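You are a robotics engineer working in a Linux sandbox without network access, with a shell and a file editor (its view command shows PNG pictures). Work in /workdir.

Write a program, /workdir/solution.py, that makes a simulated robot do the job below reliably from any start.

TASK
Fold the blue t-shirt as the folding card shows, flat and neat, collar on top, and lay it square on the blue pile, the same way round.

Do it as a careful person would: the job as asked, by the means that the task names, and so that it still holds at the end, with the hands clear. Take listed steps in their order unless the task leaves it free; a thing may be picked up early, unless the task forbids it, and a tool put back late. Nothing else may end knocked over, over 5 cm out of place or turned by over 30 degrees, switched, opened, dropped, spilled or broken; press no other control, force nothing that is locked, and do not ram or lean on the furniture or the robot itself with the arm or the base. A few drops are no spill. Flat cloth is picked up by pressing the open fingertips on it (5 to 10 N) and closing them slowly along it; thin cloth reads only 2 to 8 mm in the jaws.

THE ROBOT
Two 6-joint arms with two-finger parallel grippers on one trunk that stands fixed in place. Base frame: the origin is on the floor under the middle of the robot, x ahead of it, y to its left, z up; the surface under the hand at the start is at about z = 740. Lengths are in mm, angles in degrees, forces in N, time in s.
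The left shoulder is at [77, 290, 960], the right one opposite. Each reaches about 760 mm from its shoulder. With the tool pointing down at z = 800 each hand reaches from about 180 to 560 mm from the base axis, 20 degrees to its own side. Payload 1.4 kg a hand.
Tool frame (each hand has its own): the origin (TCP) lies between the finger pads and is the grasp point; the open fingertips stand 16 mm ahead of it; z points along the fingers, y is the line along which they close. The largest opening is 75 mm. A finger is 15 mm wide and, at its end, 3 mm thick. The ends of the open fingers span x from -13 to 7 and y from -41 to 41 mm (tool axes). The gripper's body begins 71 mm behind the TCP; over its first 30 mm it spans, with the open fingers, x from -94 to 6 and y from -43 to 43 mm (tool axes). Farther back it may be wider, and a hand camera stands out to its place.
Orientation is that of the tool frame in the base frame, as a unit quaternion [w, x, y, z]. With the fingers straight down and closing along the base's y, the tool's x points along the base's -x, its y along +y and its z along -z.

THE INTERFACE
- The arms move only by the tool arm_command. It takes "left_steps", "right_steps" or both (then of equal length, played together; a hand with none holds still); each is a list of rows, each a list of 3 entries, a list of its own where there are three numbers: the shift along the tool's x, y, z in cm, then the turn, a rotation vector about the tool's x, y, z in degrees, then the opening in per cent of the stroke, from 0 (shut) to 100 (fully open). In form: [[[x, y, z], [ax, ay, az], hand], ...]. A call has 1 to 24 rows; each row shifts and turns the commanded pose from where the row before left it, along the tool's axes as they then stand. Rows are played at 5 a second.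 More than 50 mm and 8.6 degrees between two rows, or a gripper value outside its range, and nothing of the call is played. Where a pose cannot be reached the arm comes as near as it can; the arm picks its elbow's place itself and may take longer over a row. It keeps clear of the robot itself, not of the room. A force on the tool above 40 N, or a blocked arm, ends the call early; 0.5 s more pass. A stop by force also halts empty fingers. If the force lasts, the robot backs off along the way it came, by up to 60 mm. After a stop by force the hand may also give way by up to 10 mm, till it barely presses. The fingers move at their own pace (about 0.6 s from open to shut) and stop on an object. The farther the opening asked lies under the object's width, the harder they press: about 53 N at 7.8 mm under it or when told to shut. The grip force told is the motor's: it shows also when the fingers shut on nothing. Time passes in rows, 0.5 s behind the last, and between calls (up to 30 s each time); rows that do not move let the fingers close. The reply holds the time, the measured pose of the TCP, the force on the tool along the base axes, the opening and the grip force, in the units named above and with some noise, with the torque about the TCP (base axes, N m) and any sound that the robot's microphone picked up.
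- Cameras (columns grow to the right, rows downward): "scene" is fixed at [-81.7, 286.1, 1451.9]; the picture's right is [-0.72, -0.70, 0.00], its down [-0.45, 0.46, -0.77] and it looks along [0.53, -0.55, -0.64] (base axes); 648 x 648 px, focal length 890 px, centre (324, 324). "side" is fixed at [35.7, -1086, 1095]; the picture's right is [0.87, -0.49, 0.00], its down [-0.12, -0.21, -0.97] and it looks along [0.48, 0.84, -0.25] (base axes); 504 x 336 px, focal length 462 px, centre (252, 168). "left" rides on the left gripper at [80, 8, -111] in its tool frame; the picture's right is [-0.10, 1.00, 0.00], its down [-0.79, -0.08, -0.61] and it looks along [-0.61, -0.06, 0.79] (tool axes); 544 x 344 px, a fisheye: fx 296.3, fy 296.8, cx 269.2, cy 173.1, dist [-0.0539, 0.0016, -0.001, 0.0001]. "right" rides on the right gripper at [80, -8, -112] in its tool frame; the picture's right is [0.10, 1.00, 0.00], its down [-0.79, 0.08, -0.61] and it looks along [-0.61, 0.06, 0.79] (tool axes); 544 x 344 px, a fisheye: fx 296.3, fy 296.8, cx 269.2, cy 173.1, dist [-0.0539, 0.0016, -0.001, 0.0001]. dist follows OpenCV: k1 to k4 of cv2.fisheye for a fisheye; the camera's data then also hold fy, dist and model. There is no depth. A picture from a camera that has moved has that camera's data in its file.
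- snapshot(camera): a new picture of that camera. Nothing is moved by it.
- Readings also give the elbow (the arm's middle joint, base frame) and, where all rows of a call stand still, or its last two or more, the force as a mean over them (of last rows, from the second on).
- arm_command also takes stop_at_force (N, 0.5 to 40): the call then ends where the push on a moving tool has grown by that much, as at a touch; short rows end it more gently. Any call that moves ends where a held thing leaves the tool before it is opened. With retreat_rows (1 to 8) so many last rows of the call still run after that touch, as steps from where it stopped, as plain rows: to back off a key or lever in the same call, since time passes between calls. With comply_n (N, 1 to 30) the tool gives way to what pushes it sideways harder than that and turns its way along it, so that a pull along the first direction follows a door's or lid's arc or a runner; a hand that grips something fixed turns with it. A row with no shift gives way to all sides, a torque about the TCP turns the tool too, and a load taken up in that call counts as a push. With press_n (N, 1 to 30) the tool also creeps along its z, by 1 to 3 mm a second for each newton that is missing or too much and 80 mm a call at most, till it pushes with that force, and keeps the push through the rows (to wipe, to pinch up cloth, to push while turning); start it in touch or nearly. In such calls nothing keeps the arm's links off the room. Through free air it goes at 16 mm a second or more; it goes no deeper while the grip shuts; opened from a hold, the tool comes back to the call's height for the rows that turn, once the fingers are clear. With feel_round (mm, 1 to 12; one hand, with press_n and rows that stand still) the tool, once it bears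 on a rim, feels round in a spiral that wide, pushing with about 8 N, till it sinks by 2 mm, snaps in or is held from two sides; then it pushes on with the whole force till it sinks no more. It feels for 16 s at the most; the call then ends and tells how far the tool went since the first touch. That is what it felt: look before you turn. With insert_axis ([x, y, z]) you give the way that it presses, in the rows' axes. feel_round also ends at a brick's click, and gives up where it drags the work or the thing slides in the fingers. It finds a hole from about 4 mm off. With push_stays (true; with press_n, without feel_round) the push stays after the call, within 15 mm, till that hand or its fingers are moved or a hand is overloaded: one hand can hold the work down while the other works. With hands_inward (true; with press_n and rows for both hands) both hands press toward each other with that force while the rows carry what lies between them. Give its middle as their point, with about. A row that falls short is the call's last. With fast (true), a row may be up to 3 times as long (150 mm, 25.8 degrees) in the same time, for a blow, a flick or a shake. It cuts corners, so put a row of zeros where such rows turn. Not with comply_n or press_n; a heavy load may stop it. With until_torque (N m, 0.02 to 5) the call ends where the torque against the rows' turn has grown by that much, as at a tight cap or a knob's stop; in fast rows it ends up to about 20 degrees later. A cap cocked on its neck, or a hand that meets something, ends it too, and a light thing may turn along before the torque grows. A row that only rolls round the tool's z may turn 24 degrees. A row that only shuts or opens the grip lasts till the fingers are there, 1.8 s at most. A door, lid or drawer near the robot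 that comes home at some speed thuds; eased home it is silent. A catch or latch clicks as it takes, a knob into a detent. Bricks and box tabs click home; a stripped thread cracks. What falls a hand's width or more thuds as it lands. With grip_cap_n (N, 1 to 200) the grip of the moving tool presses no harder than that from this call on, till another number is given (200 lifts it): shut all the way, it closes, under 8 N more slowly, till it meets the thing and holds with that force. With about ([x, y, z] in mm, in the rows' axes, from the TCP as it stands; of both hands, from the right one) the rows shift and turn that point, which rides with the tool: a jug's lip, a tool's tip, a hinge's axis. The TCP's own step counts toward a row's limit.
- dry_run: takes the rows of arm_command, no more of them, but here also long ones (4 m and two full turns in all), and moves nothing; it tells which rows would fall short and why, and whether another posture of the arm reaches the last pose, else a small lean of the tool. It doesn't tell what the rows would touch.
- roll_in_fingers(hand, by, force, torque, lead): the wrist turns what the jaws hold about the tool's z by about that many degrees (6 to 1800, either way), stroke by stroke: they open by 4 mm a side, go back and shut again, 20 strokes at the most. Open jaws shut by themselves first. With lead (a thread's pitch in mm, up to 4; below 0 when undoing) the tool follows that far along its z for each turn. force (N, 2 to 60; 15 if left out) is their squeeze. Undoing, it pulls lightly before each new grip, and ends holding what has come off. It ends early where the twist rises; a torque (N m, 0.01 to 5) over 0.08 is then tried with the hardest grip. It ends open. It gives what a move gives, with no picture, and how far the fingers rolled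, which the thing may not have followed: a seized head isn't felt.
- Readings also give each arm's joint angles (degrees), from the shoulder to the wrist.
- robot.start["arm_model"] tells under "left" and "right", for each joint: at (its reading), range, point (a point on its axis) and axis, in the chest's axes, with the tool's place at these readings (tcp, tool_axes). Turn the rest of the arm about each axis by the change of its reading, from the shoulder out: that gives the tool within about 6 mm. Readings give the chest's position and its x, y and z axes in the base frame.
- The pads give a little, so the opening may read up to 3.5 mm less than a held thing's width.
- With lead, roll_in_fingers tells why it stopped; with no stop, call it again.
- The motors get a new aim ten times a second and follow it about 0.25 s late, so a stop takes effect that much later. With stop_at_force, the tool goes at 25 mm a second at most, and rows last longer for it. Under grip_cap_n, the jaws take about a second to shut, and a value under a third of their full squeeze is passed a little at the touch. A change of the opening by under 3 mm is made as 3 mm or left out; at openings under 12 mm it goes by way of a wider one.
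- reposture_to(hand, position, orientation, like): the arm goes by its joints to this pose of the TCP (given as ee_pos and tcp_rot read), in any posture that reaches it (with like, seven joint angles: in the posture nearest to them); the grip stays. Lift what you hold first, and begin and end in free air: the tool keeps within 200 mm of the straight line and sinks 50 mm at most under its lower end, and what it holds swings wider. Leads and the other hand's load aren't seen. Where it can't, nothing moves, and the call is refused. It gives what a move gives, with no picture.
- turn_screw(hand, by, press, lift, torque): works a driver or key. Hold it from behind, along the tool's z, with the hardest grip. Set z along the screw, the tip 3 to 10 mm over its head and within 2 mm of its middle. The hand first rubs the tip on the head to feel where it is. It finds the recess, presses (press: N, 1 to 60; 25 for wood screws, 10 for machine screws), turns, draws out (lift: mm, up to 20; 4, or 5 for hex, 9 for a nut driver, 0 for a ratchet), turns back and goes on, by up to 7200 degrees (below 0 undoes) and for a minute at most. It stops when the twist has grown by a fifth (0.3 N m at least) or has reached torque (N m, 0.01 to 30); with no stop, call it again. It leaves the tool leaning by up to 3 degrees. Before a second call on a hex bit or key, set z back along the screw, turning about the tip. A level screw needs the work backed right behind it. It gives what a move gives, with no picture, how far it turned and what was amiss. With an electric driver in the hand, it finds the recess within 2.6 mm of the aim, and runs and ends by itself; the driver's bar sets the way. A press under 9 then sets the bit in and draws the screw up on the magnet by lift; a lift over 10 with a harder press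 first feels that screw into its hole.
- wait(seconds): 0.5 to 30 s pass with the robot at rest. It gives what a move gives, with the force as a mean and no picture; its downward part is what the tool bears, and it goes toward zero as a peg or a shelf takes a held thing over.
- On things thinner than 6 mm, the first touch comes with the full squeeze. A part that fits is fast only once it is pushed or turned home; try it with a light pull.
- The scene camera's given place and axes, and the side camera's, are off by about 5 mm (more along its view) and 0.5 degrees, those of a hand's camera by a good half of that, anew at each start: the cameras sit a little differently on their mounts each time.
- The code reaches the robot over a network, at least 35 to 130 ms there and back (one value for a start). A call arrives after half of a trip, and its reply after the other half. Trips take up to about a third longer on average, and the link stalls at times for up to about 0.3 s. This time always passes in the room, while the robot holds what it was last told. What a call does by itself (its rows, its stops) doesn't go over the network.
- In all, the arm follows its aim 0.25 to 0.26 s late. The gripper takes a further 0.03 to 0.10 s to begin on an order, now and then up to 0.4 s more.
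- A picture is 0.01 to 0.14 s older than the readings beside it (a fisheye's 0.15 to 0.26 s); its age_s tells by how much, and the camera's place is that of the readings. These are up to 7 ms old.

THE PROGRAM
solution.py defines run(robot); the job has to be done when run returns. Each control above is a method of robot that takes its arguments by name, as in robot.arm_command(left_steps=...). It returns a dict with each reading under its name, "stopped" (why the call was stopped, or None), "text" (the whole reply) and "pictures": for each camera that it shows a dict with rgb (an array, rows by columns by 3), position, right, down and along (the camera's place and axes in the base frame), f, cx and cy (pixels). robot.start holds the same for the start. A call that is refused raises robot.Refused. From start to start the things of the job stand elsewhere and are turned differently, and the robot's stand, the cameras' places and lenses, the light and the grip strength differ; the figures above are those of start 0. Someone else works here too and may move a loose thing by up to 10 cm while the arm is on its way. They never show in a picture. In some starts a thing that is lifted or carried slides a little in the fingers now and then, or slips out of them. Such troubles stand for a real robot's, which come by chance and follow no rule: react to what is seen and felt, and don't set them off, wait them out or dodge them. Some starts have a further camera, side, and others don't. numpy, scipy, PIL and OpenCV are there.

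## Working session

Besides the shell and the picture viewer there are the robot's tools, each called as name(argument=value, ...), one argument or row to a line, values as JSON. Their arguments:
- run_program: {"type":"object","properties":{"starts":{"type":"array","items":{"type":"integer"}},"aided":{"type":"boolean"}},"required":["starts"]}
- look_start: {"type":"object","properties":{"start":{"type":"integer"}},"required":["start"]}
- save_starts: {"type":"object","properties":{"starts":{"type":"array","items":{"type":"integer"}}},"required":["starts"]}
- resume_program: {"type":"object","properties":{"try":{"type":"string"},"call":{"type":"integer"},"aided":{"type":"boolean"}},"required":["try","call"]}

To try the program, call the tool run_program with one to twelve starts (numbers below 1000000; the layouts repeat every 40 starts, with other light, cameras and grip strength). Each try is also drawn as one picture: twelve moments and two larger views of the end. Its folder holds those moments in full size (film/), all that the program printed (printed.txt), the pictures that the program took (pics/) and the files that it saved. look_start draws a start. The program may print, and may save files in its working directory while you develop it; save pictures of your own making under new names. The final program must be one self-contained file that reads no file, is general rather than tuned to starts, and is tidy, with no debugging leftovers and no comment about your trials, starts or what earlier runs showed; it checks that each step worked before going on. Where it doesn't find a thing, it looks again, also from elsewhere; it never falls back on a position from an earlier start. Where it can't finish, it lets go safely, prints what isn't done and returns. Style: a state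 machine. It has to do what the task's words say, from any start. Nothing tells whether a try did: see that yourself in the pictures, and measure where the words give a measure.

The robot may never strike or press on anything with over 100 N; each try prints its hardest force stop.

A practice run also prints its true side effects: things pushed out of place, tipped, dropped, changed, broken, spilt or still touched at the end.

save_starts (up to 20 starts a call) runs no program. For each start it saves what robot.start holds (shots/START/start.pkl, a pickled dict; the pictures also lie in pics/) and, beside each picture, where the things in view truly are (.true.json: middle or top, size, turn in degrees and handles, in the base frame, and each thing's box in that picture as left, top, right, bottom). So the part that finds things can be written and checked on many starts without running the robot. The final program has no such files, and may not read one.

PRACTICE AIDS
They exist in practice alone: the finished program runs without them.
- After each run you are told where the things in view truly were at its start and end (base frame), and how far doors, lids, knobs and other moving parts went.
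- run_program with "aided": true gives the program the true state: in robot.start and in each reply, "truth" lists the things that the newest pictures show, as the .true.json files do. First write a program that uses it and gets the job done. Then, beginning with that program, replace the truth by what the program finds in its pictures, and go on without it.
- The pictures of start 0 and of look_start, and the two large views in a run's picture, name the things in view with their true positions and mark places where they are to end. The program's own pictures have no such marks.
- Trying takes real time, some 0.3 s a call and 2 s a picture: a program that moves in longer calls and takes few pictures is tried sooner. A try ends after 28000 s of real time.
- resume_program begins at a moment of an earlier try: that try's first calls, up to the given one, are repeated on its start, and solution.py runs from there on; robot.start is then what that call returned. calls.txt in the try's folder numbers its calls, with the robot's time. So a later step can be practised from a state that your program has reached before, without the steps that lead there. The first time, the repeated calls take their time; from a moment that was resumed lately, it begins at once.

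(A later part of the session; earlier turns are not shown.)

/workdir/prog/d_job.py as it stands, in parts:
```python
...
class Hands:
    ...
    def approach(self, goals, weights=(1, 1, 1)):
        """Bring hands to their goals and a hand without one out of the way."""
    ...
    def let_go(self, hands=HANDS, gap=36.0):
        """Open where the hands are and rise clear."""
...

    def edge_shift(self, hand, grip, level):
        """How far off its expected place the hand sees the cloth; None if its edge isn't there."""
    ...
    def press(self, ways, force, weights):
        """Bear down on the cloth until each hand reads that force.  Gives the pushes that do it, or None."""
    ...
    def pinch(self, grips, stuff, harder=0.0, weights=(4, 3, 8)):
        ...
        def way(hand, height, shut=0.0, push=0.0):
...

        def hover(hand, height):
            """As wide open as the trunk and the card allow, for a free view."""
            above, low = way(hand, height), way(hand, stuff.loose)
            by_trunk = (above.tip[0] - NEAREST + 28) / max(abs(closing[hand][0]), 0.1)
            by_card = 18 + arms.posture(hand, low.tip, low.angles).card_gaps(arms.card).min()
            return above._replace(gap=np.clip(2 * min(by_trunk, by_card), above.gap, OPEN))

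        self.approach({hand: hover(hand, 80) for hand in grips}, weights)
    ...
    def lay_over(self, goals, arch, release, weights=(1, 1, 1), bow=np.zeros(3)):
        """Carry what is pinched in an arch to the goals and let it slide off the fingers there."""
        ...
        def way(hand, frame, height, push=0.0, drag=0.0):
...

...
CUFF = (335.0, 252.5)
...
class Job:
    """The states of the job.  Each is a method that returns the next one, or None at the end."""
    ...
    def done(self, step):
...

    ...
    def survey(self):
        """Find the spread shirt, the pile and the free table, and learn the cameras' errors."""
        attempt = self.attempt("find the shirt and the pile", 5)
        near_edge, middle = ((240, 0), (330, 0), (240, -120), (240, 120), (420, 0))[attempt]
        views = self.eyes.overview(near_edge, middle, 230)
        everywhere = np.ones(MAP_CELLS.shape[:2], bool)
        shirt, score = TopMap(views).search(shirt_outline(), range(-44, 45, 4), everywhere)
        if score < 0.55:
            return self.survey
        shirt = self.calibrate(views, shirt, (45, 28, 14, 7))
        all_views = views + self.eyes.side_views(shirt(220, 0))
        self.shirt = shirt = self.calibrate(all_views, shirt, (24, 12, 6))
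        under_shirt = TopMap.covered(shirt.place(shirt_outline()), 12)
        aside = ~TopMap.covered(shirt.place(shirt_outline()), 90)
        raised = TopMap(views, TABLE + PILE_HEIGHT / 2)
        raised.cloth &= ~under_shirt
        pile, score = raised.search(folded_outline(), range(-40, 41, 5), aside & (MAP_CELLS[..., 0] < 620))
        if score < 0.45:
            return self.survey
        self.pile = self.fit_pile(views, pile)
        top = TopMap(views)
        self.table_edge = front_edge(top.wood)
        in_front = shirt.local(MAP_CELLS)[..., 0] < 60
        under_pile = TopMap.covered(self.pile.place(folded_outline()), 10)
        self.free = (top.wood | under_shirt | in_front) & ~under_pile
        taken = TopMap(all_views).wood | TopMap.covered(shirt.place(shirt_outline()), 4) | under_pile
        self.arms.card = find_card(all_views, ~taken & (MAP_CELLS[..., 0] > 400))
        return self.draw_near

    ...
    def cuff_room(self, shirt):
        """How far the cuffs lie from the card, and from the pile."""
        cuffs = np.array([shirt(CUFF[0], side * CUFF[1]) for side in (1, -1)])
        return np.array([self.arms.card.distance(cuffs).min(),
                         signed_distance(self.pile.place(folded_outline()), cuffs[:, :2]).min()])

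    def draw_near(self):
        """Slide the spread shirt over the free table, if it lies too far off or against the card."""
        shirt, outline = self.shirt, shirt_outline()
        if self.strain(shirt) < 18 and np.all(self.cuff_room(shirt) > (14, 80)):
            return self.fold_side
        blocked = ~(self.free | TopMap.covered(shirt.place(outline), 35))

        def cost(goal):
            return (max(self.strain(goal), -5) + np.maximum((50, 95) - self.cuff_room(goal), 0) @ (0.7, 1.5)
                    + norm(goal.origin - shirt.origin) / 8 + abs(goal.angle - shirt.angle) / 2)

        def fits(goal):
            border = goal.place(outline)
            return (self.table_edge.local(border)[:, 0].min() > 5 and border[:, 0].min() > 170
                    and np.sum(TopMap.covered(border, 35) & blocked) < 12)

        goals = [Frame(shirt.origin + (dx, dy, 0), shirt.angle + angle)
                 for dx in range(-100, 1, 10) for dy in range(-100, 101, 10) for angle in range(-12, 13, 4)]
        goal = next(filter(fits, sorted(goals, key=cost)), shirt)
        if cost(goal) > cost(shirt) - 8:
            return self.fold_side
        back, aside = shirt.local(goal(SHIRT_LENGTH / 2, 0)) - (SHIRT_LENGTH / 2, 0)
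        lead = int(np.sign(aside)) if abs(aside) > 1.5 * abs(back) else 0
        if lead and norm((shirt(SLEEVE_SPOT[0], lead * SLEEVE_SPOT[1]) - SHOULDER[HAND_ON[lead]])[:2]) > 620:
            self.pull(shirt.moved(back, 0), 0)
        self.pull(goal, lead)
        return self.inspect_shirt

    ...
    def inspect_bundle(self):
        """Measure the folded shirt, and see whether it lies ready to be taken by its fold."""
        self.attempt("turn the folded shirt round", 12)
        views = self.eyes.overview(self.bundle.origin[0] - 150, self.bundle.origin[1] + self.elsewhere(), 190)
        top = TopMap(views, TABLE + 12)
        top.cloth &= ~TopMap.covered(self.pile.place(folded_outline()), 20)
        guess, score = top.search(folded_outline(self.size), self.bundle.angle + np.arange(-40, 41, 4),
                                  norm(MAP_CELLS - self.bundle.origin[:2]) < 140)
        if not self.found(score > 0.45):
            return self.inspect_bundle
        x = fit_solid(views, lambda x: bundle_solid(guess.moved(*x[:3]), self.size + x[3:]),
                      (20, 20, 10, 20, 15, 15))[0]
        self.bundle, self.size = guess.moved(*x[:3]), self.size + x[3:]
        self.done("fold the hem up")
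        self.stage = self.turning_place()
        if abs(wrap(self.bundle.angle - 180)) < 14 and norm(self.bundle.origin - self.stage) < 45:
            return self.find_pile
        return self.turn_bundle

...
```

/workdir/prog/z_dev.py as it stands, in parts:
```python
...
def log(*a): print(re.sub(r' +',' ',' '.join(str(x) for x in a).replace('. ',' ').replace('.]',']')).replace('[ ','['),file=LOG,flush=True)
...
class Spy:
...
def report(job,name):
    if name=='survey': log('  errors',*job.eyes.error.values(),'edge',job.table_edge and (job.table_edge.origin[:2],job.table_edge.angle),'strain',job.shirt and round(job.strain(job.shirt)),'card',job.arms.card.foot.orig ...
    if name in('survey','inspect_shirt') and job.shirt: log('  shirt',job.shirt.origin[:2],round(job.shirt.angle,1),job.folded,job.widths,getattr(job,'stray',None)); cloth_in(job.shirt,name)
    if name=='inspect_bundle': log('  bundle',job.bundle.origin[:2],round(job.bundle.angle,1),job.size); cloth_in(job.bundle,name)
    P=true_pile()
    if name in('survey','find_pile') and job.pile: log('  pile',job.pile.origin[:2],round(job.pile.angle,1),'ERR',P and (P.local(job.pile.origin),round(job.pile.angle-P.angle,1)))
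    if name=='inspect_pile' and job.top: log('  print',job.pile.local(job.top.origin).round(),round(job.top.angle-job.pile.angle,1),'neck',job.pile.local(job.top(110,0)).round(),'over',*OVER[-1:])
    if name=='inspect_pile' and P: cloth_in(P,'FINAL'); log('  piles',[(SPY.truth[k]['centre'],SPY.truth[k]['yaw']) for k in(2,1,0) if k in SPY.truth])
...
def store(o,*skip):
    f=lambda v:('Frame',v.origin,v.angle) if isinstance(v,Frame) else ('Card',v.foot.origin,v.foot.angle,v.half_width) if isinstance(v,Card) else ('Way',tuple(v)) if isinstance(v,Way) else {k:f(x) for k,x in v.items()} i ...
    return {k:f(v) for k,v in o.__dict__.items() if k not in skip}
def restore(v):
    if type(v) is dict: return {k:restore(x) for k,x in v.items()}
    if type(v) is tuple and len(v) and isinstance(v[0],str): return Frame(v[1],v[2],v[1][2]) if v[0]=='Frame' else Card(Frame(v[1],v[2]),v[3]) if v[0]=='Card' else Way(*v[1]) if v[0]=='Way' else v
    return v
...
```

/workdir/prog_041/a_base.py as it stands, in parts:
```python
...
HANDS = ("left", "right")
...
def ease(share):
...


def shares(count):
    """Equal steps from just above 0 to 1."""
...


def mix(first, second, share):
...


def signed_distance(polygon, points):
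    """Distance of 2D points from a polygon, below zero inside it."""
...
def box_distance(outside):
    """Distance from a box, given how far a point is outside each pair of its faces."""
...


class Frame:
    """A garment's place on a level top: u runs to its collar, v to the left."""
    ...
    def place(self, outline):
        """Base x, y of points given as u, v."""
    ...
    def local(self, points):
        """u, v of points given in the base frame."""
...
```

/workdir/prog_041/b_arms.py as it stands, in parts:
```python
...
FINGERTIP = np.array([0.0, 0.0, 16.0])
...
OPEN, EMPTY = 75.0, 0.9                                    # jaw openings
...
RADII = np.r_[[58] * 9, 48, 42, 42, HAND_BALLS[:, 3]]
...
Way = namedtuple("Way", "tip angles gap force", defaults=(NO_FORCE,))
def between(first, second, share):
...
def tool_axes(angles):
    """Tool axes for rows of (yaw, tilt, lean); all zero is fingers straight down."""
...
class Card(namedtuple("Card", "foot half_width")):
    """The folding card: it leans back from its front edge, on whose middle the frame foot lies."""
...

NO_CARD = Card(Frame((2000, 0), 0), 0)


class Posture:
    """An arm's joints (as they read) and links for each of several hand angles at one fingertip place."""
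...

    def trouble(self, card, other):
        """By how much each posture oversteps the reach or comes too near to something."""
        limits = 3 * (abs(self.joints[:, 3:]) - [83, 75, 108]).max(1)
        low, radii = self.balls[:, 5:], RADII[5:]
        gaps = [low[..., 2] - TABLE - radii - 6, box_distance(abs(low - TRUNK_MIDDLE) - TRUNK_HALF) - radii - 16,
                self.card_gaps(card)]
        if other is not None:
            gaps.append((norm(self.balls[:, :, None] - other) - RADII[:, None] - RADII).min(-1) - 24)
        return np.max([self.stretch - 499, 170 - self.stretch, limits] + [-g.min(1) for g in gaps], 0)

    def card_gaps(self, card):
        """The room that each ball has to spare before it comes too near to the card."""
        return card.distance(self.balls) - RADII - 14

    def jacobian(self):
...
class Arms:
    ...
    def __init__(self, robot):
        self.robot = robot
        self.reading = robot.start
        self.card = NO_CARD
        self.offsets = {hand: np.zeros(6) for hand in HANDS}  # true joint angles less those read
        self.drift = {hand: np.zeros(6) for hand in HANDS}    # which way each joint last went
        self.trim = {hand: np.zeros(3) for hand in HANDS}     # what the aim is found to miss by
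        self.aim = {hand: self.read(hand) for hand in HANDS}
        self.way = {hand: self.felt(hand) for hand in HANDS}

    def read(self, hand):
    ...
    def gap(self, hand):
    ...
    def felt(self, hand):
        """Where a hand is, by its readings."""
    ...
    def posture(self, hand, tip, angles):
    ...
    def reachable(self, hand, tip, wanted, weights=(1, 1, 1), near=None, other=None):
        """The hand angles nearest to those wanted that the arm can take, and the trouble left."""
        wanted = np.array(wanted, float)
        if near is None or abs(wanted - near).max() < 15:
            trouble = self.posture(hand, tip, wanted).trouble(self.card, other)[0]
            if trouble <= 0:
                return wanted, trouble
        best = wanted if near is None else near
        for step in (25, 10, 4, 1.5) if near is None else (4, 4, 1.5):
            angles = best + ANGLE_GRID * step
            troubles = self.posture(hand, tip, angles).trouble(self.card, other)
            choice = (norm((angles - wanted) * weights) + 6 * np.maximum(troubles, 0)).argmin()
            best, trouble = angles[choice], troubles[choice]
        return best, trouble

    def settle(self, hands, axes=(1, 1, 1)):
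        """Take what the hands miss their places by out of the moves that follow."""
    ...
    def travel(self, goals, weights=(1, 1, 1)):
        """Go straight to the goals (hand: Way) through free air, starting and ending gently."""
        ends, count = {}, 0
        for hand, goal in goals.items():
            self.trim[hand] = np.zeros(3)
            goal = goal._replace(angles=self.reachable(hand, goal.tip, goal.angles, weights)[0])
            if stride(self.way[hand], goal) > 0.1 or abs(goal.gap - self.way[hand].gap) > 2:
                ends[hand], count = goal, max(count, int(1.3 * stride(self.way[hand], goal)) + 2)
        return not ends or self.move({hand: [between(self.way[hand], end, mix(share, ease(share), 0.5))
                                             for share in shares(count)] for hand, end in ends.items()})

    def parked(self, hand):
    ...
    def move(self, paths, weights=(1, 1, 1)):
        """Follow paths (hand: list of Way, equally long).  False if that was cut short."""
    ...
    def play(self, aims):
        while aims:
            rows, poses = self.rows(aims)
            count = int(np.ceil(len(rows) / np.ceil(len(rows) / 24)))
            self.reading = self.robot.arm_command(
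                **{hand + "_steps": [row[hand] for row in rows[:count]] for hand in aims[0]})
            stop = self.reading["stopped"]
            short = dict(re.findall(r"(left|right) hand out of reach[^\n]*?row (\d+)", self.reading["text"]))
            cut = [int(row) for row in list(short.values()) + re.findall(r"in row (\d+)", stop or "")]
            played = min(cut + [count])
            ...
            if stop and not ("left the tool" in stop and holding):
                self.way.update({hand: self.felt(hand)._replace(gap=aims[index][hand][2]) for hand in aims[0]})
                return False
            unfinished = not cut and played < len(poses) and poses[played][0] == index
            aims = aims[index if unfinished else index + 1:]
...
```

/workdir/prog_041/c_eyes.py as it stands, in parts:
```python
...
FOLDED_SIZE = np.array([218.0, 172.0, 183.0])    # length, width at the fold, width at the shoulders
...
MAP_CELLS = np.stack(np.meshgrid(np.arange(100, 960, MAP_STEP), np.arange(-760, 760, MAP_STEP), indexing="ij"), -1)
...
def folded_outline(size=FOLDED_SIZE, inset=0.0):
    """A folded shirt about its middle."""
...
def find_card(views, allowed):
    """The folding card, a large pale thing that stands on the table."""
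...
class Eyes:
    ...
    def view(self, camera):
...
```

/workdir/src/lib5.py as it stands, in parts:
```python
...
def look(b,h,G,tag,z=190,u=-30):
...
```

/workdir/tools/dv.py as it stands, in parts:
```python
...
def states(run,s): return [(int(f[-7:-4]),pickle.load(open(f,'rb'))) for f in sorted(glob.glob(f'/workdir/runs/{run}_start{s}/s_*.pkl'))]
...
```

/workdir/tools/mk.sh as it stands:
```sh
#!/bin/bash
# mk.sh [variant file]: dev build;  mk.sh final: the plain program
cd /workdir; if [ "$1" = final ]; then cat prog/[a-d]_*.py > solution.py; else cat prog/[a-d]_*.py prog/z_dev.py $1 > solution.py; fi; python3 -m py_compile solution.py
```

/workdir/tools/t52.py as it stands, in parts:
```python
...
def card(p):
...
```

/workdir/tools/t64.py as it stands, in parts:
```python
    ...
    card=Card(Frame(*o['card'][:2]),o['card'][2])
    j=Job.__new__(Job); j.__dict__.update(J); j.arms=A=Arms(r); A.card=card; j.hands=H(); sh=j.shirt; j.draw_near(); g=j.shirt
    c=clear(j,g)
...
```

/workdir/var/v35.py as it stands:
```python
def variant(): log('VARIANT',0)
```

```bash
cd /workdir; python3 - <<'EOF'
p='prog/b_arms.py'; s=open(p).read()
def rep(a,b,n=1):
    global s
    assert s.count(a)==n,(a,s.count(a)); s=s.replace(a,b)
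rep('''NO_CARD = Card(Frame((2000, 0), 0), 0)
''','''class Block(namedtuple("Block", "top half_size")):
    """The pile as something to keep clear of: a box that ends at the frame top."""

    def distance(self, points):
        beside = abs(self.top.local(points)) - self.half_size
        return box_distance(np.concatenate([beside, points[..., 2:] - self.top.origin[2]], -1))


NO_CARD = Card(Frame((2000, 0), 0), 0)
''')
rep("def trouble(self, card, other):","def trouble(self, obstacles, other):")
rep("                self.card_gaps(card)]","                self.room(obstacles)]")
rep('''    def card_gaps(self, card):
        """The room that each ball has to spare before it comes too near to the card."""
        return card.distance(self.balls) - RADII - 14
''','''    def room(self, obstacles):
        """What each ball has to spare before it comes too near to an obstacle."""
        return np.min([obstacle.distance(self.balls) for obstacle in obstacles.values()], 0) - RADII - 14
''')
rep("        self.card = NO_CARD\n",'        self.obstacles = {"card": NO_CARD}\n')
rep(".trouble(self.card, other)",".trouble(self.obstacles, other)",2)
rep('''        self.aim = {hand: self.read(hand) for hand in HANDS}
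''','''        self.aim = {hand: self.read(hand) for hand in HANDS}
        self.adrift = set()                                   # hands whose commanded pose a stop has left unknown
''')
rep('''        return not ends or self.move({hand: [between(self.way[hand], end, mix(share, ease(share), 0.5))
                                             for share in shares(count)] for hand, end in ends.items()})
''','''        if ends and not self.move({hand: [between(self.way[hand], end, mix(share, ease(share), 0.5))
                                          for share in shares(count)] for hand, end in ends.items()}):
            return False
        for hand in self.adrift & set(ends):
            self.recover_aim(hand)
        return True

    def recover_aim(self, hand):
        """Tell the pose that a hand is commanded to from where it has come to rest in free air."""
        (tcp, axes), felt, way = self.aim[hand], self.felt(hand), self.way[hand]
        felt_axes, meant_axes = tool_axes([felt.angles, way.angles])
        self.aim[hand] = (tcp + felt.tip - way.tip - (felt_axes - meant_axes) @ FINGERTIP,
                          felt_axes @ meant_axes.T @ axes)
        self.adrift.remove(hand)
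        self.move({hand: [way] * 2})
''')
rep('''                self.way.update({hand: self.felt(hand)._replace(gap=aims[index][hand][2]) for hand in aims[0]})
''','''                self.way.update({hand: self.felt(hand)._replace(gap=aims[index][hand][2]) for hand in aims[0]})
                self.adrift.update(aims[0])
''')
open(p,'w').write(s)

p='prog/d_job.py'; s=open(p).read()
rep('''            """As wide open as the trunk and the card allow, for a free view."""''','''            """As wide open as the trunk and the obstacles allow, for a free view."""''')
rep('''            by_card = 18 + arms.posture(hand, low.tip, low.angles).card_gaps(arms.card).min()
            return above._replace(gap=np.clip(2 * min(by_trunk, by_card), above.gap, OPEN))
''','''            by_obstacles = 18 + arms.posture(hand, low.tip, low.angles).room(arms.obstacles).min()
            return above._replace(gap=np.clip(2 * min(by_trunk, by_obstacles), above.gap, OPEN))
''')
rep('''        self.arms.card = find_card(all_views, ~taken & (MAP_CELLS[..., 0] > 400))
''','''        self.arms.obstacles = {"card": find_card(all_views, ~taken & (MAP_CELLS[..., 0] > 400)),
                               "pile": Block(self.pile, FOLDED_SIZE[[0, 2]] / 2)}
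''')
rep('''        cuffs = np.array([shirt(CUFF[0], side * CUFF[1]) for side in (1, -1)])
        return np.array([self.arms.card.distance(cuffs).min(),
                         signed_distance(self.pile.place(folded_outline()), cuffs[:, :2]).min()])
''','''        cuffs = np.array([shirt(CUFF[0], side * CUFF[1]) for side in (1, -1)])
        return np.array([self.arms.obstacles[name].distance(cuffs).min() for name in ("card", "pile")])
''')
open(p,'w').write(s)
EOF
sed -n 18,27p runs/041_start1003/calls.txt; grep -n "def pinch" -A 48 prog/d_job.py | sed -n 26,50p; grep -n "card" prog/z_dev.py | cut -c1-160
```

```text
18 33.9 s arm_command
19 37.4 s arm_command
20 37.5 s snapshot
21 37.6 s snapshot
22 37.7 s snapshot
23 42.5 s arm_command
24 43.7 s arm_command
25 43.8 s snapshot
26 45.0 s arm_command
27 46.4 s arm_command
112-
113-        self.approach({hand: hover(hand, 80) for hand in grips}, weights)
114-        arms.move({hand: [hover(hand, stuff.loose + 20)] * 2 for hand in grips}, weights)
115-        arms.settle(grips, (1, 1, 0))
116-        for hand, grip in grips.items():
117-            if len(grip.borders):
118-                off[hand] = self.edge_shift(hand, grip, grip.edge[2] + min(stuff.loose / 2 + 1, 6))
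119-            if off[hand] is None:
120-                self.let_go(grips)
121-                return None
122-        arms.move({hand: [way(hand, stuff.loose + height) for height in (20, 17, 14)] for hand in grips}, weights)
123-        pushes = self.press({hand: way(hand, stuff.pressed) for hand in grips}, stuff.force + harder, weights)
124-        if pushes and arms.move({hand: [way(hand, stuff.pressed, shut, pushes[hand]) for shut in np.r_[0, shares(6), 1]]
125-                                 for hand in grips}, weights):
126-            if all(arms.gap(hand) > max(EMPTY, stuff.thinnest - harder) for hand in grips):
127-                return off
128-        self.let_go(grips)
129-        return None
130-
131-    def lay_over(self, goals, arch, release, weights=(1, 1, 1), bow=np.zeros(3)):
132-        """Carry what is pinched in an arch to the goals and let it slide off the fingers there."""
133-        arms, paths, leaving = self.arms, {}, {}
134-        for hand, goal in goals.items():
135-            start = arms.way[hand]
62:    if name=='survey': log('  errors',*job.eyes.error.values(),'edge',job.table_edge and (job.table_edge.origin[:2],job.table_edge.angle),'strain',job.shirt 
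```

```bash
cd /workdir; grep -h CUT runs/0{36,39,40,42,43}_start*/log.txt | awk '{print $2}' | sort | uniq -c; grep -h '  ! stopped' runs/0{36,39,40}_start*/log.txt | cut -c1-70 | sed 's/[0-9]\+/N/g' | sort | uniq -c
cat > tools/t65.py <<'EOF'
import sys; sys.path.insert(0,'/workdir/tools'); from dv import *
import collections
T=collections.defaultdict(list)
for run in sys.argv[1:]:
  for d in sorted(glob.glob('/workdir/runs/%s_start*'%run)):
    s=int(d.split('start')[1]); st=states(run,s)
    if len(st)<2: continue
    J=restore(st[1][1]['job'])
    if J['pile'] is None: continue
    B={'p':Block(J['pile'],FOLDED_SIZE[[0,2]]/2)}; name=None; best={}
    for l in open(d+'/log.txt'):
        if l.startswith('=='): name=l.split()[1]
        for m in re.finditer(r'\| (l|r) \[(.*?)\] A\[(.*?)\] e\[(.*?)\]',l):
            h='left' if m[1]=='l' else 'right'; P=Posture(h,np.array(m[2].split(),float),np.array(m[3].split(),float),np.zeros(6)); r=P.room(B)[0]
            if r.min()<best.get(name,(99,))[0]: best[name]=(r.min(),r.argmin()-12,m[4])
    for k,v in best.items():
        if v[0]<0: T[k].append('%d:%d#%d'%(s%40,v[0],v[1]))
for k,v in T.items(): print(k,len(v),' '.join(v[:30]))
EOF
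python3 tools/t65.py 036 039 040
```

```text
fold_side 2 1:-7#11 32:-7#11
pick_up 3 32:-8#0 2:-20#0 4:-13#0
```

```bash
cd /workdir; python3 - <<'EOF'
p='prog/d_job.py'; s=open(p).read()
def rep(a,b,n=1):
    global s
    assert s.count(a)==n,(a,s.count(a)); s=s.replace(a,b)
a=s.index("        self.approach({hand: hover(hand, 80) for hand in grips}, weights)")
b=s.index("    def lay_over(self")
s=s[:a]+'''        def look():
            if not arms.move({hand: [hover(hand, stuff.loose + 20)] * 2 for hand in grips}, weights):
                return False
            arms.settle(grips, (1, 1, 0))
            off.update({hand: self.edge_shift(hand, grip, grip.edge[2] + min(stuff.loose / 2 + 1, 6))
                        for hand, grip in grips.items() if len(grip.borders)})
            return all(shift is not None for shift in off.values())

        def lower():
            return arms.move({hand: [way(hand, stuff.loose + up) for up in (20, 17, 14)] for hand in grips}, weights)

        def close():
            pushes = self.press({hand: way(hand, stuff.pressed) for hand in grips}, stuff.force + harder, weights)
            return pushes and arms.move({hand: [way(hand, stuff.pressed, shut, pushes[hand])
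                                                for shut in np.r_[0, shares(6), 1]] for hand in grips}, weights)

        self.approach({hand: hover(hand, 80) for hand in grips}, weights)
        enough = max(EMPTY, stuff.thinnest - harder)
        if look() and lower() and close() and all(arms.gap(hand) > enough for hand in grips):
            return off
        self.let_go(grips)
        return None

'''+s[b:]
rep('''        self.done("fold the hem up")
''','''        self.done("fold the hem up")
        self.arms.obstacles.pop("pile", None)    # from here on the hands work at its side and on it
''')
open(p,'w').write(s)
p='prog/z_dev.py'; s=open(p).read()
rep("job.arms.card.foot.origin[:2],job.arms.card.foot.angle,job.arms.card.half_width","job.arms.obstacles['card'].foot.origin[:2],job.arms.obstacles['card'].foot.angle,job.arms.obstacles['card'].half_width")
rep("else ('Way',tuple(v))","else ('Block',v.top.origin,v.top.angle,v.half_size) if isinstance(v,Block) else ('Way',tuple(v))")
rep("else Way(*v[1]) if","else Block(Frame(v[1],v[2],v[1][2]),v[3]) if v[0]=='Block' else Way(*v[1]) if")
open(p,'w').write(s)
for t in('t63','t64'):
    p='tools/%s.py'%t; s=open(p).read(); rep("A.card=card;","A.obstacles=dict(card=card,pile=Block(j.pile,FOLDED_SIZE[[0,2]]/2));"); open(p,'w').write(s)
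EOF
python3 tools/t64.py
cat > var/v44.py <<'EOF'
def run(robot):
    global SPY
    SPY=Spy(robot); job=Job(SPY); A=job.arms; log(robot.start.get('stopped')); log(robot.start['text'][:900])
    A.way={h:A.felt(h) for h in HANDS}
    job.hands.let_go(['right'])
    for p in ((450,-150,900),(350,-250,880)):
        A.travel({'right':Way(np.array(p,float),(0,0,0),OPEN)})
    A.adrift.add('right')
    for p in ((450,-150,900),(350,-250,880),(450,-100,860)):
        A.travel({'right':Way(np.array(p,float),(0,0,0),OPEN)})
EOF
tools/mk.sh var/v44.py
```

```text
 1 cuff [145. 184.] [134.  99.] strain 36 [-15.  20.   0.] ball 60 (#11) finger 38 ball 52 (#11) finger 48
 2 cuff [201. 114.] [100.  95.] strain 60 [-15.  36.   0.] ball 22 (#0) finger 46 ball 19 (#9) finger 50
 5 cuff [129. 180.] [67. 90.] strain 7 [-15.   8.   0.] ball 51 (#11) finger 27 ball 44 (#11) finger 40
 8 cuff [241. 101.] [ 52. 132.] strain -6 [-15.  14.   0.] ball 60 (#0) finger 101 ball 44 (#0) finger 108
 9 cuff [165. 175.] [157. 100.] strain -9 [-15.   0.   0.] ball 64 (#11) finger 40 ball 59 (#11) finger 55
13 cuff [ 91. 215.] [144. 124.] strain -11 [-15.   4.   0.] ball 74 (#11) finger 45 ball 70 (#11) finger 59
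14 cuff [227. 135.] [ 59. 125.] strain -30 [-12.  12.   0.] ball 64 (#0) finger 95 ball 48 (#0) finger 102
15 cuff [ 93. 212.] [102. 120.] strain -5 [-15.   0.   0.] ball 75 (#11) finger 49 ball 71 (#11) finger 64
16 cuff [209. 169.] [106. 126.] strain 12 [-15.  20.   0.] ball 81 (#0) finger 83 ball 71 (#0) finger 89
18 cuff [223. 112.] [ 82. 116.] strain -5 [-15.  11.   0.] ball 68 (#0) finger 84 ball 51 (#0) finger 92
21 cuff [201. 138.] [ 76. 103.] strain -4 [-15.  20.   0.] ball 65 (#9) finger 59 ball 51 (#9) finger 65
27 cuff [219. 114.] [ 45. 112.] strain -8 [-18.  39.   0.] ball 31 (#0) finger 59 ball 28 (#9) finger 65
28 cuff [196. 179.] [ 68. 124.] strain -51 [-15.   2.   0.] ball 99 (#0) finger 83 ball 84 (#0) finger 96
31 cuff [206.  22.] [50. 97.] strain 18 [-18.  18.   0.] ball 35 (#0) finger 47 ball 13 (#0) finger 58
32 cuff [153. 177.] [46. 96.] strain 34 [-20.  40.   0.] ball 50 (#9) finger 28 ball 38 (#9) finger 40
35 cuff [213.  61.] [102. 104.] strain 0 [-25.  16.   0.] ball 37 (#0) finger 69 ball 15 (#0) finger 76
37 cuff [209. 169.] [ 53. 127.] strain -4 [-18.  22.   0.] ball 82 (#9) finger 73 ball 70 (#9) finger 83
```

```bash
cd /workdir; sed -i 's/np.maximum((50, 95) - self.cuff_room(goal), 0)/np.maximum((50, 85) - self.cuff_room(goal), 0)/; s/self.cuff_room(shirt) > (14, 80)/self.cuff_room(shirt) > (14, 75)/' prog/d_job.py; python3 tools/t64.py | egrep '^ ?(1|2|5|31|32|35) '; python3 tools/t63.py > v/t63_after.txt; diff v/t63_before.txt v/t63_after.txt; tools/mk.sh var/v44.py
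```

```text
 1 cuff [146. 164.] [131.  81.] strain 23 [-15.  18.   0.] ball 50 (#11) finger 23 ball 40 (#11) finger 35
 2 cuff [191. 115.] [105.  86.] strain 50 [-16.  33.   0.] ball 26 (#0) finger 39 ball 17 (#9) finger 43
 5 cuff [129. 170.] [66. 81.] strain 0 [-15.  10.   0.] ball 45 (#11) finger 20 ball 36 (#11) finger 32
31 cuff [193.  18.] [50. 84.] strain 4 [-20.  15.   0.] ball 38 (#0) finger 34 ball 15 (#0) finger 46
32 cuff [153. 177.] [46. 96.] strain 34 [-20.  40.   0.] ball 50 (#9) finger 28 ball 38 (#9) finger 40
35 cuff [213.  61.] [102. 104.] strain 0 [-25.  16.   0.] ball 37 (#0) finger 69 ball 15 (#0) finger 76
1,3c1,3
<  1 shirt [333. 160.] 2 pile [ 440. -338.] -3 | move [-63. -98.] -8 strain 149>16 card 71>140 pile [686. 220.]>[535.  49.]
<  2 shirt [334. 103.] -2 pile [ 473. -284.] 3 | move [-69. -23.] 4 strain 104>48 card 101>139 pile [545. 101.]>[535.  56.]
<  5 shirt [298.  69.] 7 pile [ 403. -339.] -5 | move [-71.  -2.] -8 strain 77>-4 card 32>57 pile [623. 195.]>[564.  79.]
---
>  1 shirt [333. 160.] 2 pile [ 440. -338.] -3 | move [-83. -98.] 0 strain 149>23 card 71>131 pile [686. 220.]>[576.  92.]
>  2 shirt [334. 103.] -2 pile [ 473. -284.] 3 | move [-47. -72.] 12 strain 104>50 card 101>105 pile [545. 101.]>[527. 101.]
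>  5 shirt [298.  69.] 7 pile [ 403. -339.] -5 | move [-78.  19.] -8 strain 77>0 card 32>66 pile [623. 195.]>[582.  89.]
17c17
< 32 shirt [309.  39.] 8 pile [ 415. -296.] -20 | move [-58.  18.] -8 strain 69>8 card 49>31 pile [569. 162.]>[530.  63.]
---
> 32 shirt [309.  39.] 8 pile [ 415. -296.] -20 | move [-38.  15.] -4 strain 69>34 card 49>46 pile [569. 162.]>[552. 107.]
```

resume_program(
  try="041_start1002",
  call=23,
)

```text
start 1002: the program ran to its end; ended at 53 s after 7 calls; force stops 1, the hardest at 40 N; side effects: none; picture: runs/044_start1002/film.png
truly, at the start (base frame, mm): blue t-shirt middle [554.0, 81.0, 742.0], its own corners (two of the hem, then the upper outer ends) [[314.0, -73.0, 742.0], [331.0, 260.0, 742.0], [682.0, 328.0, 743.0], [656.0, -176.0, 743.0]], the middle of its top edge [757.0, 71.0, 742.0], 100% lying open; folded blue t-shirt middle [461.0, -295.0, 792.0], turned -86.0 degrees; folded blue t-shirt middle [474.0, -292.0, 771.0], turned -85.0 degrees; folded blue t-shirt middle [467.0, -290.0, 750.0], turned -88.0 degrees
truly, at the end (base frame, mm): blue t-shirt middle [479.0, 73.0, 742.0], its own corners (two of the hem, then the upper outer ends) [[247.0, -91.0, 742.0], [249.0, 240.0, 742.0], [596.0, 324.0, 742.0], [592.0, -179.0, 743.0]], the middle of its top edge [681.0, 72.0, 742.0], 100% lying open; folded blue t-shirt middle [460.0, -299.0, 792.0], turned -85.0 degrees; folded blue t-shirt middle [474.0, -294.0, 771.0], turned -85.0 degrees; folded blue t-shirt middle [468.0, -291.0, 750.0], turned -88.0 degrees
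```

```bash
cd /workdir; cat runs/044_start1002/log.txt | cut -c1-400
```

```text
None
time_s: 40.9
left_ee_pos: [296.0, 326.6, 926.0]
left_tcp_rot: [-0.001, -0.011, 1.0, -0.01]
left_ft_force: [0.0, -0.7, 0.8]
left_moment: [0.04, 0.02, -0.02]
left_finger_gap: 75.1
left_finger_force: 0.1
left_joint angles: [-6.2, 3.6, 0.0, 113.2, 63.4, 88.9, -4.9]
left_elbow: [97.0, 303.9, 1222.9]
right_ee_pos: [562.7, -177.9, 782.9]
right_tcp_rot: [0.11, 0.069, 0.99, -0.046]
right_ft_force: [-5.8, -2.4, 0.3]
right_moment: [-0.05, 0.07, 0.08]
right_finger_gap: 33.7
right_finger_force: 0.1
right_joint angles: [14.7, 67.8, 0.0, 43.4, 58.6, 99.0, 22.0]
right_elbow: [315.8, -233.0, 1060.0]
right joints allow a turn about the tool's z of: [90.0, -140.0]
chest position: [0.1, -0.1, 960.0]
chest axes: [[1.0, 0.0, 0.0], [0.0, 1.0, 0.0], [0.0, 0.0, 1.0]]
stops so far: 1, the hardest at 40 N
 #1 let_go t42 | r [566 -180 837] A[-7 16 -4] e[3 0 -10] r[-0 -0 1] F[-1 -0 -1] g36.7 
 #2 travel t44 | r [450 -150 900] A[0 0 0] e[-2 -1 -16] r[0 -2 -0] F[2 0 -1] g74.5 
 #3 travel t46 | r [350 -250 880] A[0 0 0] e[-1 4 -9] r[-0 -1 0] F[4 2 -0] g74.5 
 #4 travel t48 | r [450 -150 900] A[0 0 0] e[5 5 -6] r[-1 0 1] F[-5 -2 0] g74.5 
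 #5 recover_aim t49 | r [450 -150 900] A[0 0 0] e[-5 1 -3] r[-1 -2 0] F[-6 -3 -0] g74.5 
 #6 travel t51 | r [350 -250 880] A[0 0 0] e[-4 -0 1] r[1 -1 0] F[3 2 0] g74.5 
 #7 travel t53 | r [450 -100 860] A[0 0 0] e[-3 1 0] r[0 -1 0] F[-4 -2 -2] g74.5 
```

```bash
cd /workdir; for f in $(grep -l 'out of reach' runs/0{33,34,35,36,37,38,39,40}_start*/log.txt 2>/dev/null); do echo $f $(grep -c 'out of reach' $f) $(grep -A200 'out of reach' $f | grep ' travel ' | head -3 | grep -o 'e\[[^]]*\]' | tr '\n' ' '); done | head -20; tools/mk.sh var/v35.py
```

```text
runs/035_start210/log.txt 1 e[2 0 1] e[-12 2 -30] e[-1 0 0] e[-6 2 -1]
runs/035_start220/log.txt 3 e[-1 2 -1] e[-7 4 -15] e[3 2 3] e[-5 5 -13] e[-4 -1 -2] e[-3 2 -6]
runs/037_start253/log.txt 1 e[-2 0 -4] e[-15 10 -26] e[2 1 -3] e[-4 -0 -0]
runs/037_start281/log.txt 1 e[0 -2 1] e[-10 8 -21] e[2 -0 -2] e[-4 -4 -3]
runs/039_start321/log.txt 10 e[1 4 -2] e[-2 2 -1] e[4 3 12] e[-2 1 4] e[2 1 1] e[2 -0 2]
```

run_program(
  starts=[441,442,445,472,482,471],
  aided=true,
)

```text
start 441: the program ran to its end; ended at 229 s after 130 calls; force stops 0; side effects: none; picture: runs/045_start441/film.png
truly, at the start (base frame, mm): blue t-shirt middle [561.0, 158.0, 742.0], its own corners (two of the hem, then the upper outer ends) [[331.0, -11.0, 742.0], [328.0, 322.0, 742.0], [674.0, 411.0, 743.0], [678.0, -94.0, 743.0]], the middle of its top edge [764.0, 160.0, 742.0], 100% lying open; folded blue t-shirt middle [428.0, -342.0, 792.0], turned -94.0 degrees; folded blue t-shirt middle [438.0, -346.0, 771.0], turned -92.0 degrees; folded blue t-shirt middle [432.0, -342.0, 750.0], turned -95.0 degrees
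truly, at the end (base frame, mm): blue t-shirt middle [412.0, -347.0, 815.0], its own corners (two of the hem, then the upper outer ends) [[483.0, -265.0, 806.0], [508.0, -404.0, 806.0], [459.0, -316.0, 818.0], [463.0, -380.0, 813.0]], the middle of its top edge [526.0, -364.0, 804.0], 29% lying open; folded blue t-shirt middle [428.0, -342.0, 792.0], turned -94.0 degrees; folded blue t-shirt middle [438.0, -346.0, 771.0], turned -92.0 degrees; folded blue t-shirt middle [432.0, -342.0, 750.0], turned -95.0 degrees

start 442: the program ran to its end; ended at 90 s after 84 calls; force stops 0; side effects: lab shirt on the floor; picture: runs/045_start442/film.png
truly, at the start (base frame, mm): blue t-shirt middle [554.0, 82.0, 742.0], its own corners (two of the hem, then the upper outer ends) [[314.0, -73.0, 742.0], [331.0, 260.0, 742.0], [682.0, 328.0, 743.0], [656.0, -176.0, 743.0]], the middle of its top edge [757.0, 71.0, 742.0], 100% lying open; folded blue t-shirt middle [461.0, -295.0, 792.0], turned -86.0 degrees; folded blue t-shirt middle [474.0, -292.0, 771.0], turned -85.0 degrees; folded blue t-shirt middle [467.0, -289.0, 750.0], turned -88.0 degrees
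truly, at the end (base frame, mm): blue t-shirt middle [251.0, -139.0, 29.0], its own corners (two of the hem, then the upper outer ends) [[266.0, -117.0, 2.0], [380.0, 0.0, 2.0], [410.0, -306.0, 1.0], [147.0, -189.0, 54.0]], the middle of its top edge [157.0, -247.0, 2.0], 49% lying open; folded blue t-shirt middle [461.0, -295.0, 792.0], turned -86.0 degrees; folded blue t-shirt middle [474.0, -292.0, 771.0], turned -85.0 degrees; folded blue t-shirt middle [467.0, -289.0, 750.0], turned -88.0 degrees

start 445: the program ran to its end; ended at 242 s after 142 calls; force stops 0; side effects: none; picture: runs/045_start445/film.png
truly, at the start (base frame, mm): blue t-shirt middle [513.0, 91.0, 742.0], its own corners (two of the hem, then the upper outer ends) [[302.0, -100.0, 742.0], [264.0, 231.0, 742.0], [599.0, 355.0, 743.0], [656.0, -146.0, 743.0]], the middle of its top edge [715.0, 114.0, 742.0], 100% lying open; folded blue t-shirt middle [390.0, -341.0, 792.0], turned -94.0 degrees; folded blue t-shirt middle [400.0, -346.0, 771.0], turned -93.0 degrees; folded blue t-shirt middle [394.0, -342.0, 750.0], turned -95.0 degrees
truly, at the end (base frame, mm): blue t-shirt middle [374.0, -344.0, 815.0], its own corners (two of the hem, then the upper outer ends) [[462.0, -277.0, 804.0], [441.0, -402.0, 814.0], [425.0, -314.0, 807.0], [416.0, -350.0, 812.0]], the middle of its top edge [491.0, -361.0, 804.0], 29% lying open; folded blue t-shirt middle [390.0, -341.0, 792.0], turned -94.0 degrees; folded blue t-shirt middle [400.0, -346.0, 771.0], turned -93.0 degrees; folded blue t-shirt middle [394.0, -342.0, 750.0], turned -95.0 degrees; folding card middle [693.0, -393.0, 873.0], turned -89.0 degrees

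start 472: the program ran to its end; ended at 249 s after 146 calls; force stops 0; side effects: none; picture: runs/045_start472/film.png
truly, at the start (base frame, mm): blue t-shirt middle [536.0, 72.0, 742.0], its own corners (two of the hem, then the upper outer ends) [[332.0, -127.0, 742.0], [282.0, 202.0, 742.0], [612.0, 338.0, 743.0], [687.0, -161.0, 743.0]], the middle of its top edge [737.0, 102.0, 742.0], 100% lying open; folded blue t-shirt middle [420.0, -295.0, 792.0], turned -108.0 degrees; folded blue t-shirt middle [428.0, -303.0, 771.0], turned -107.0 degrees; folded blue t-shirt middle [424.0, -294.0, 750.0], turned -110.0 degrees
truly, at the end (base frame, mm): blue t-shirt middle [416.0, -292.0, 817.0], its own corners (two of the hem, then the upper outer ends) [[507.0, -264.0, 819.0], [463.0, -362.0, 814.0], [462.0, -241.0, 813.0], [456.0, -348.0, 817.0]], the middle of its top edge [524.0, -317.0, 805.0], 26% lying open; folded blue t-shirt middle [420.0, -296.0, 792.0], turned -108.0 degrees; folded blue t-shirt middle [428.0, -303.0, 771.0], turned -107.0 degrees; folded blue t-shirt middle [424.0, -294.0, 750.0], turned -110.0 degrees

start 482: the program ran to its end; ended at 274 s after 156 calls; force stops 0; side effects: none; picture: runs/045_start482/film.png
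truly, at the start (base frame, mm): blue t-shirt middle [554.0, 82.0, 742.0], its own corners (two of the hem, then the upper outer ends) [[314.0, -73.0, 742.0], [331.0, 260.0, 742.0], [682.0, 328.0, 743.0], [656.0, -176.0, 743.0]], the middle of its top edge [757.0, 71.0, 742.0], 100% lying open; folded blue t-shirt middle [461.0, -295.0, 792.0], turned -86.0 degrees; folded blue t-shirt middle [474.0, -292.0, 771.0], turned -85.0 degrees; folded blue t-shirt middle [467.0, -289.0, 750.0], turned -88.0 degrees
truly, at the end (base frame, mm): blue t-shirt middle [439.0, -302.0, 814.0], its own corners (two of the hem, then the upper outer ends) [[508.0, -197.0, 805.0], [523.0, -362.0, 808.0], [484.0, -335.0, 807.0], [498.0, -311.0, 807.0]], the middle of its top edge [558.0, -345.0, 805.0], 30% lying open; folded blue t-shirt middle [461.0, -295.0, 792.0], turned -86.0 degrees; folded blue t-shirt middle [474.0, -292.0, 771.0], turned -85.0 degrees; folded blue t-shirt middle [467.0, -289.0, 750.0], turned -88.0 degrees

start 471: the program ran to its end; ended at 227 s after 128 calls; force stops 0; side effects: none; picture: runs/045_start471/film.png
truly, at the start (base frame, mm): blue t-shirt middle [536.0, 123.0, 742.0], its own corners (two of the hem, then the upper outer ends) [[308.0, -48.0, 742.0], [301.0, 285.0, 742.0], [646.0, 378.0, 743.0], [656.0, -127.0, 743.0]], the middle of its top edge [739.0, 127.0, 742.0], 100% lying open; folded blue t-shirt middle [438.0, -313.0, 792.0], turned -60.0 degrees; folded blue t-shirt middle [447.0, -313.0, 771.0], turned -59.0 degrees; folded blue t-shirt middle [439.0, -312.0, 750.0], turned -62.0 degrees
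truly, at the end (base frame, mm): blue t-shirt middle [417.0, -324.0, 818.0], its own corners (two of the hem, then the upper outer ends) [[475.0, -237.0, 807.0], [500.0, -334.0, 820.0], [453.0, -252.0, 820.0], [481.0, -335.0, 828.0]], the middle of its top edge [509.0, -275.0, 804.0], 25% lying open; folded blue t-shirt middle [438.0, -313.0, 792.0], turned -60.0 degrees; folded blue t-shirt middle [447.0, -313.0, 771.0], turned -59.0 degrees; folded blue t-shirt middle [439.0, -312.0, 750.0], turned -62.0 degrees
```

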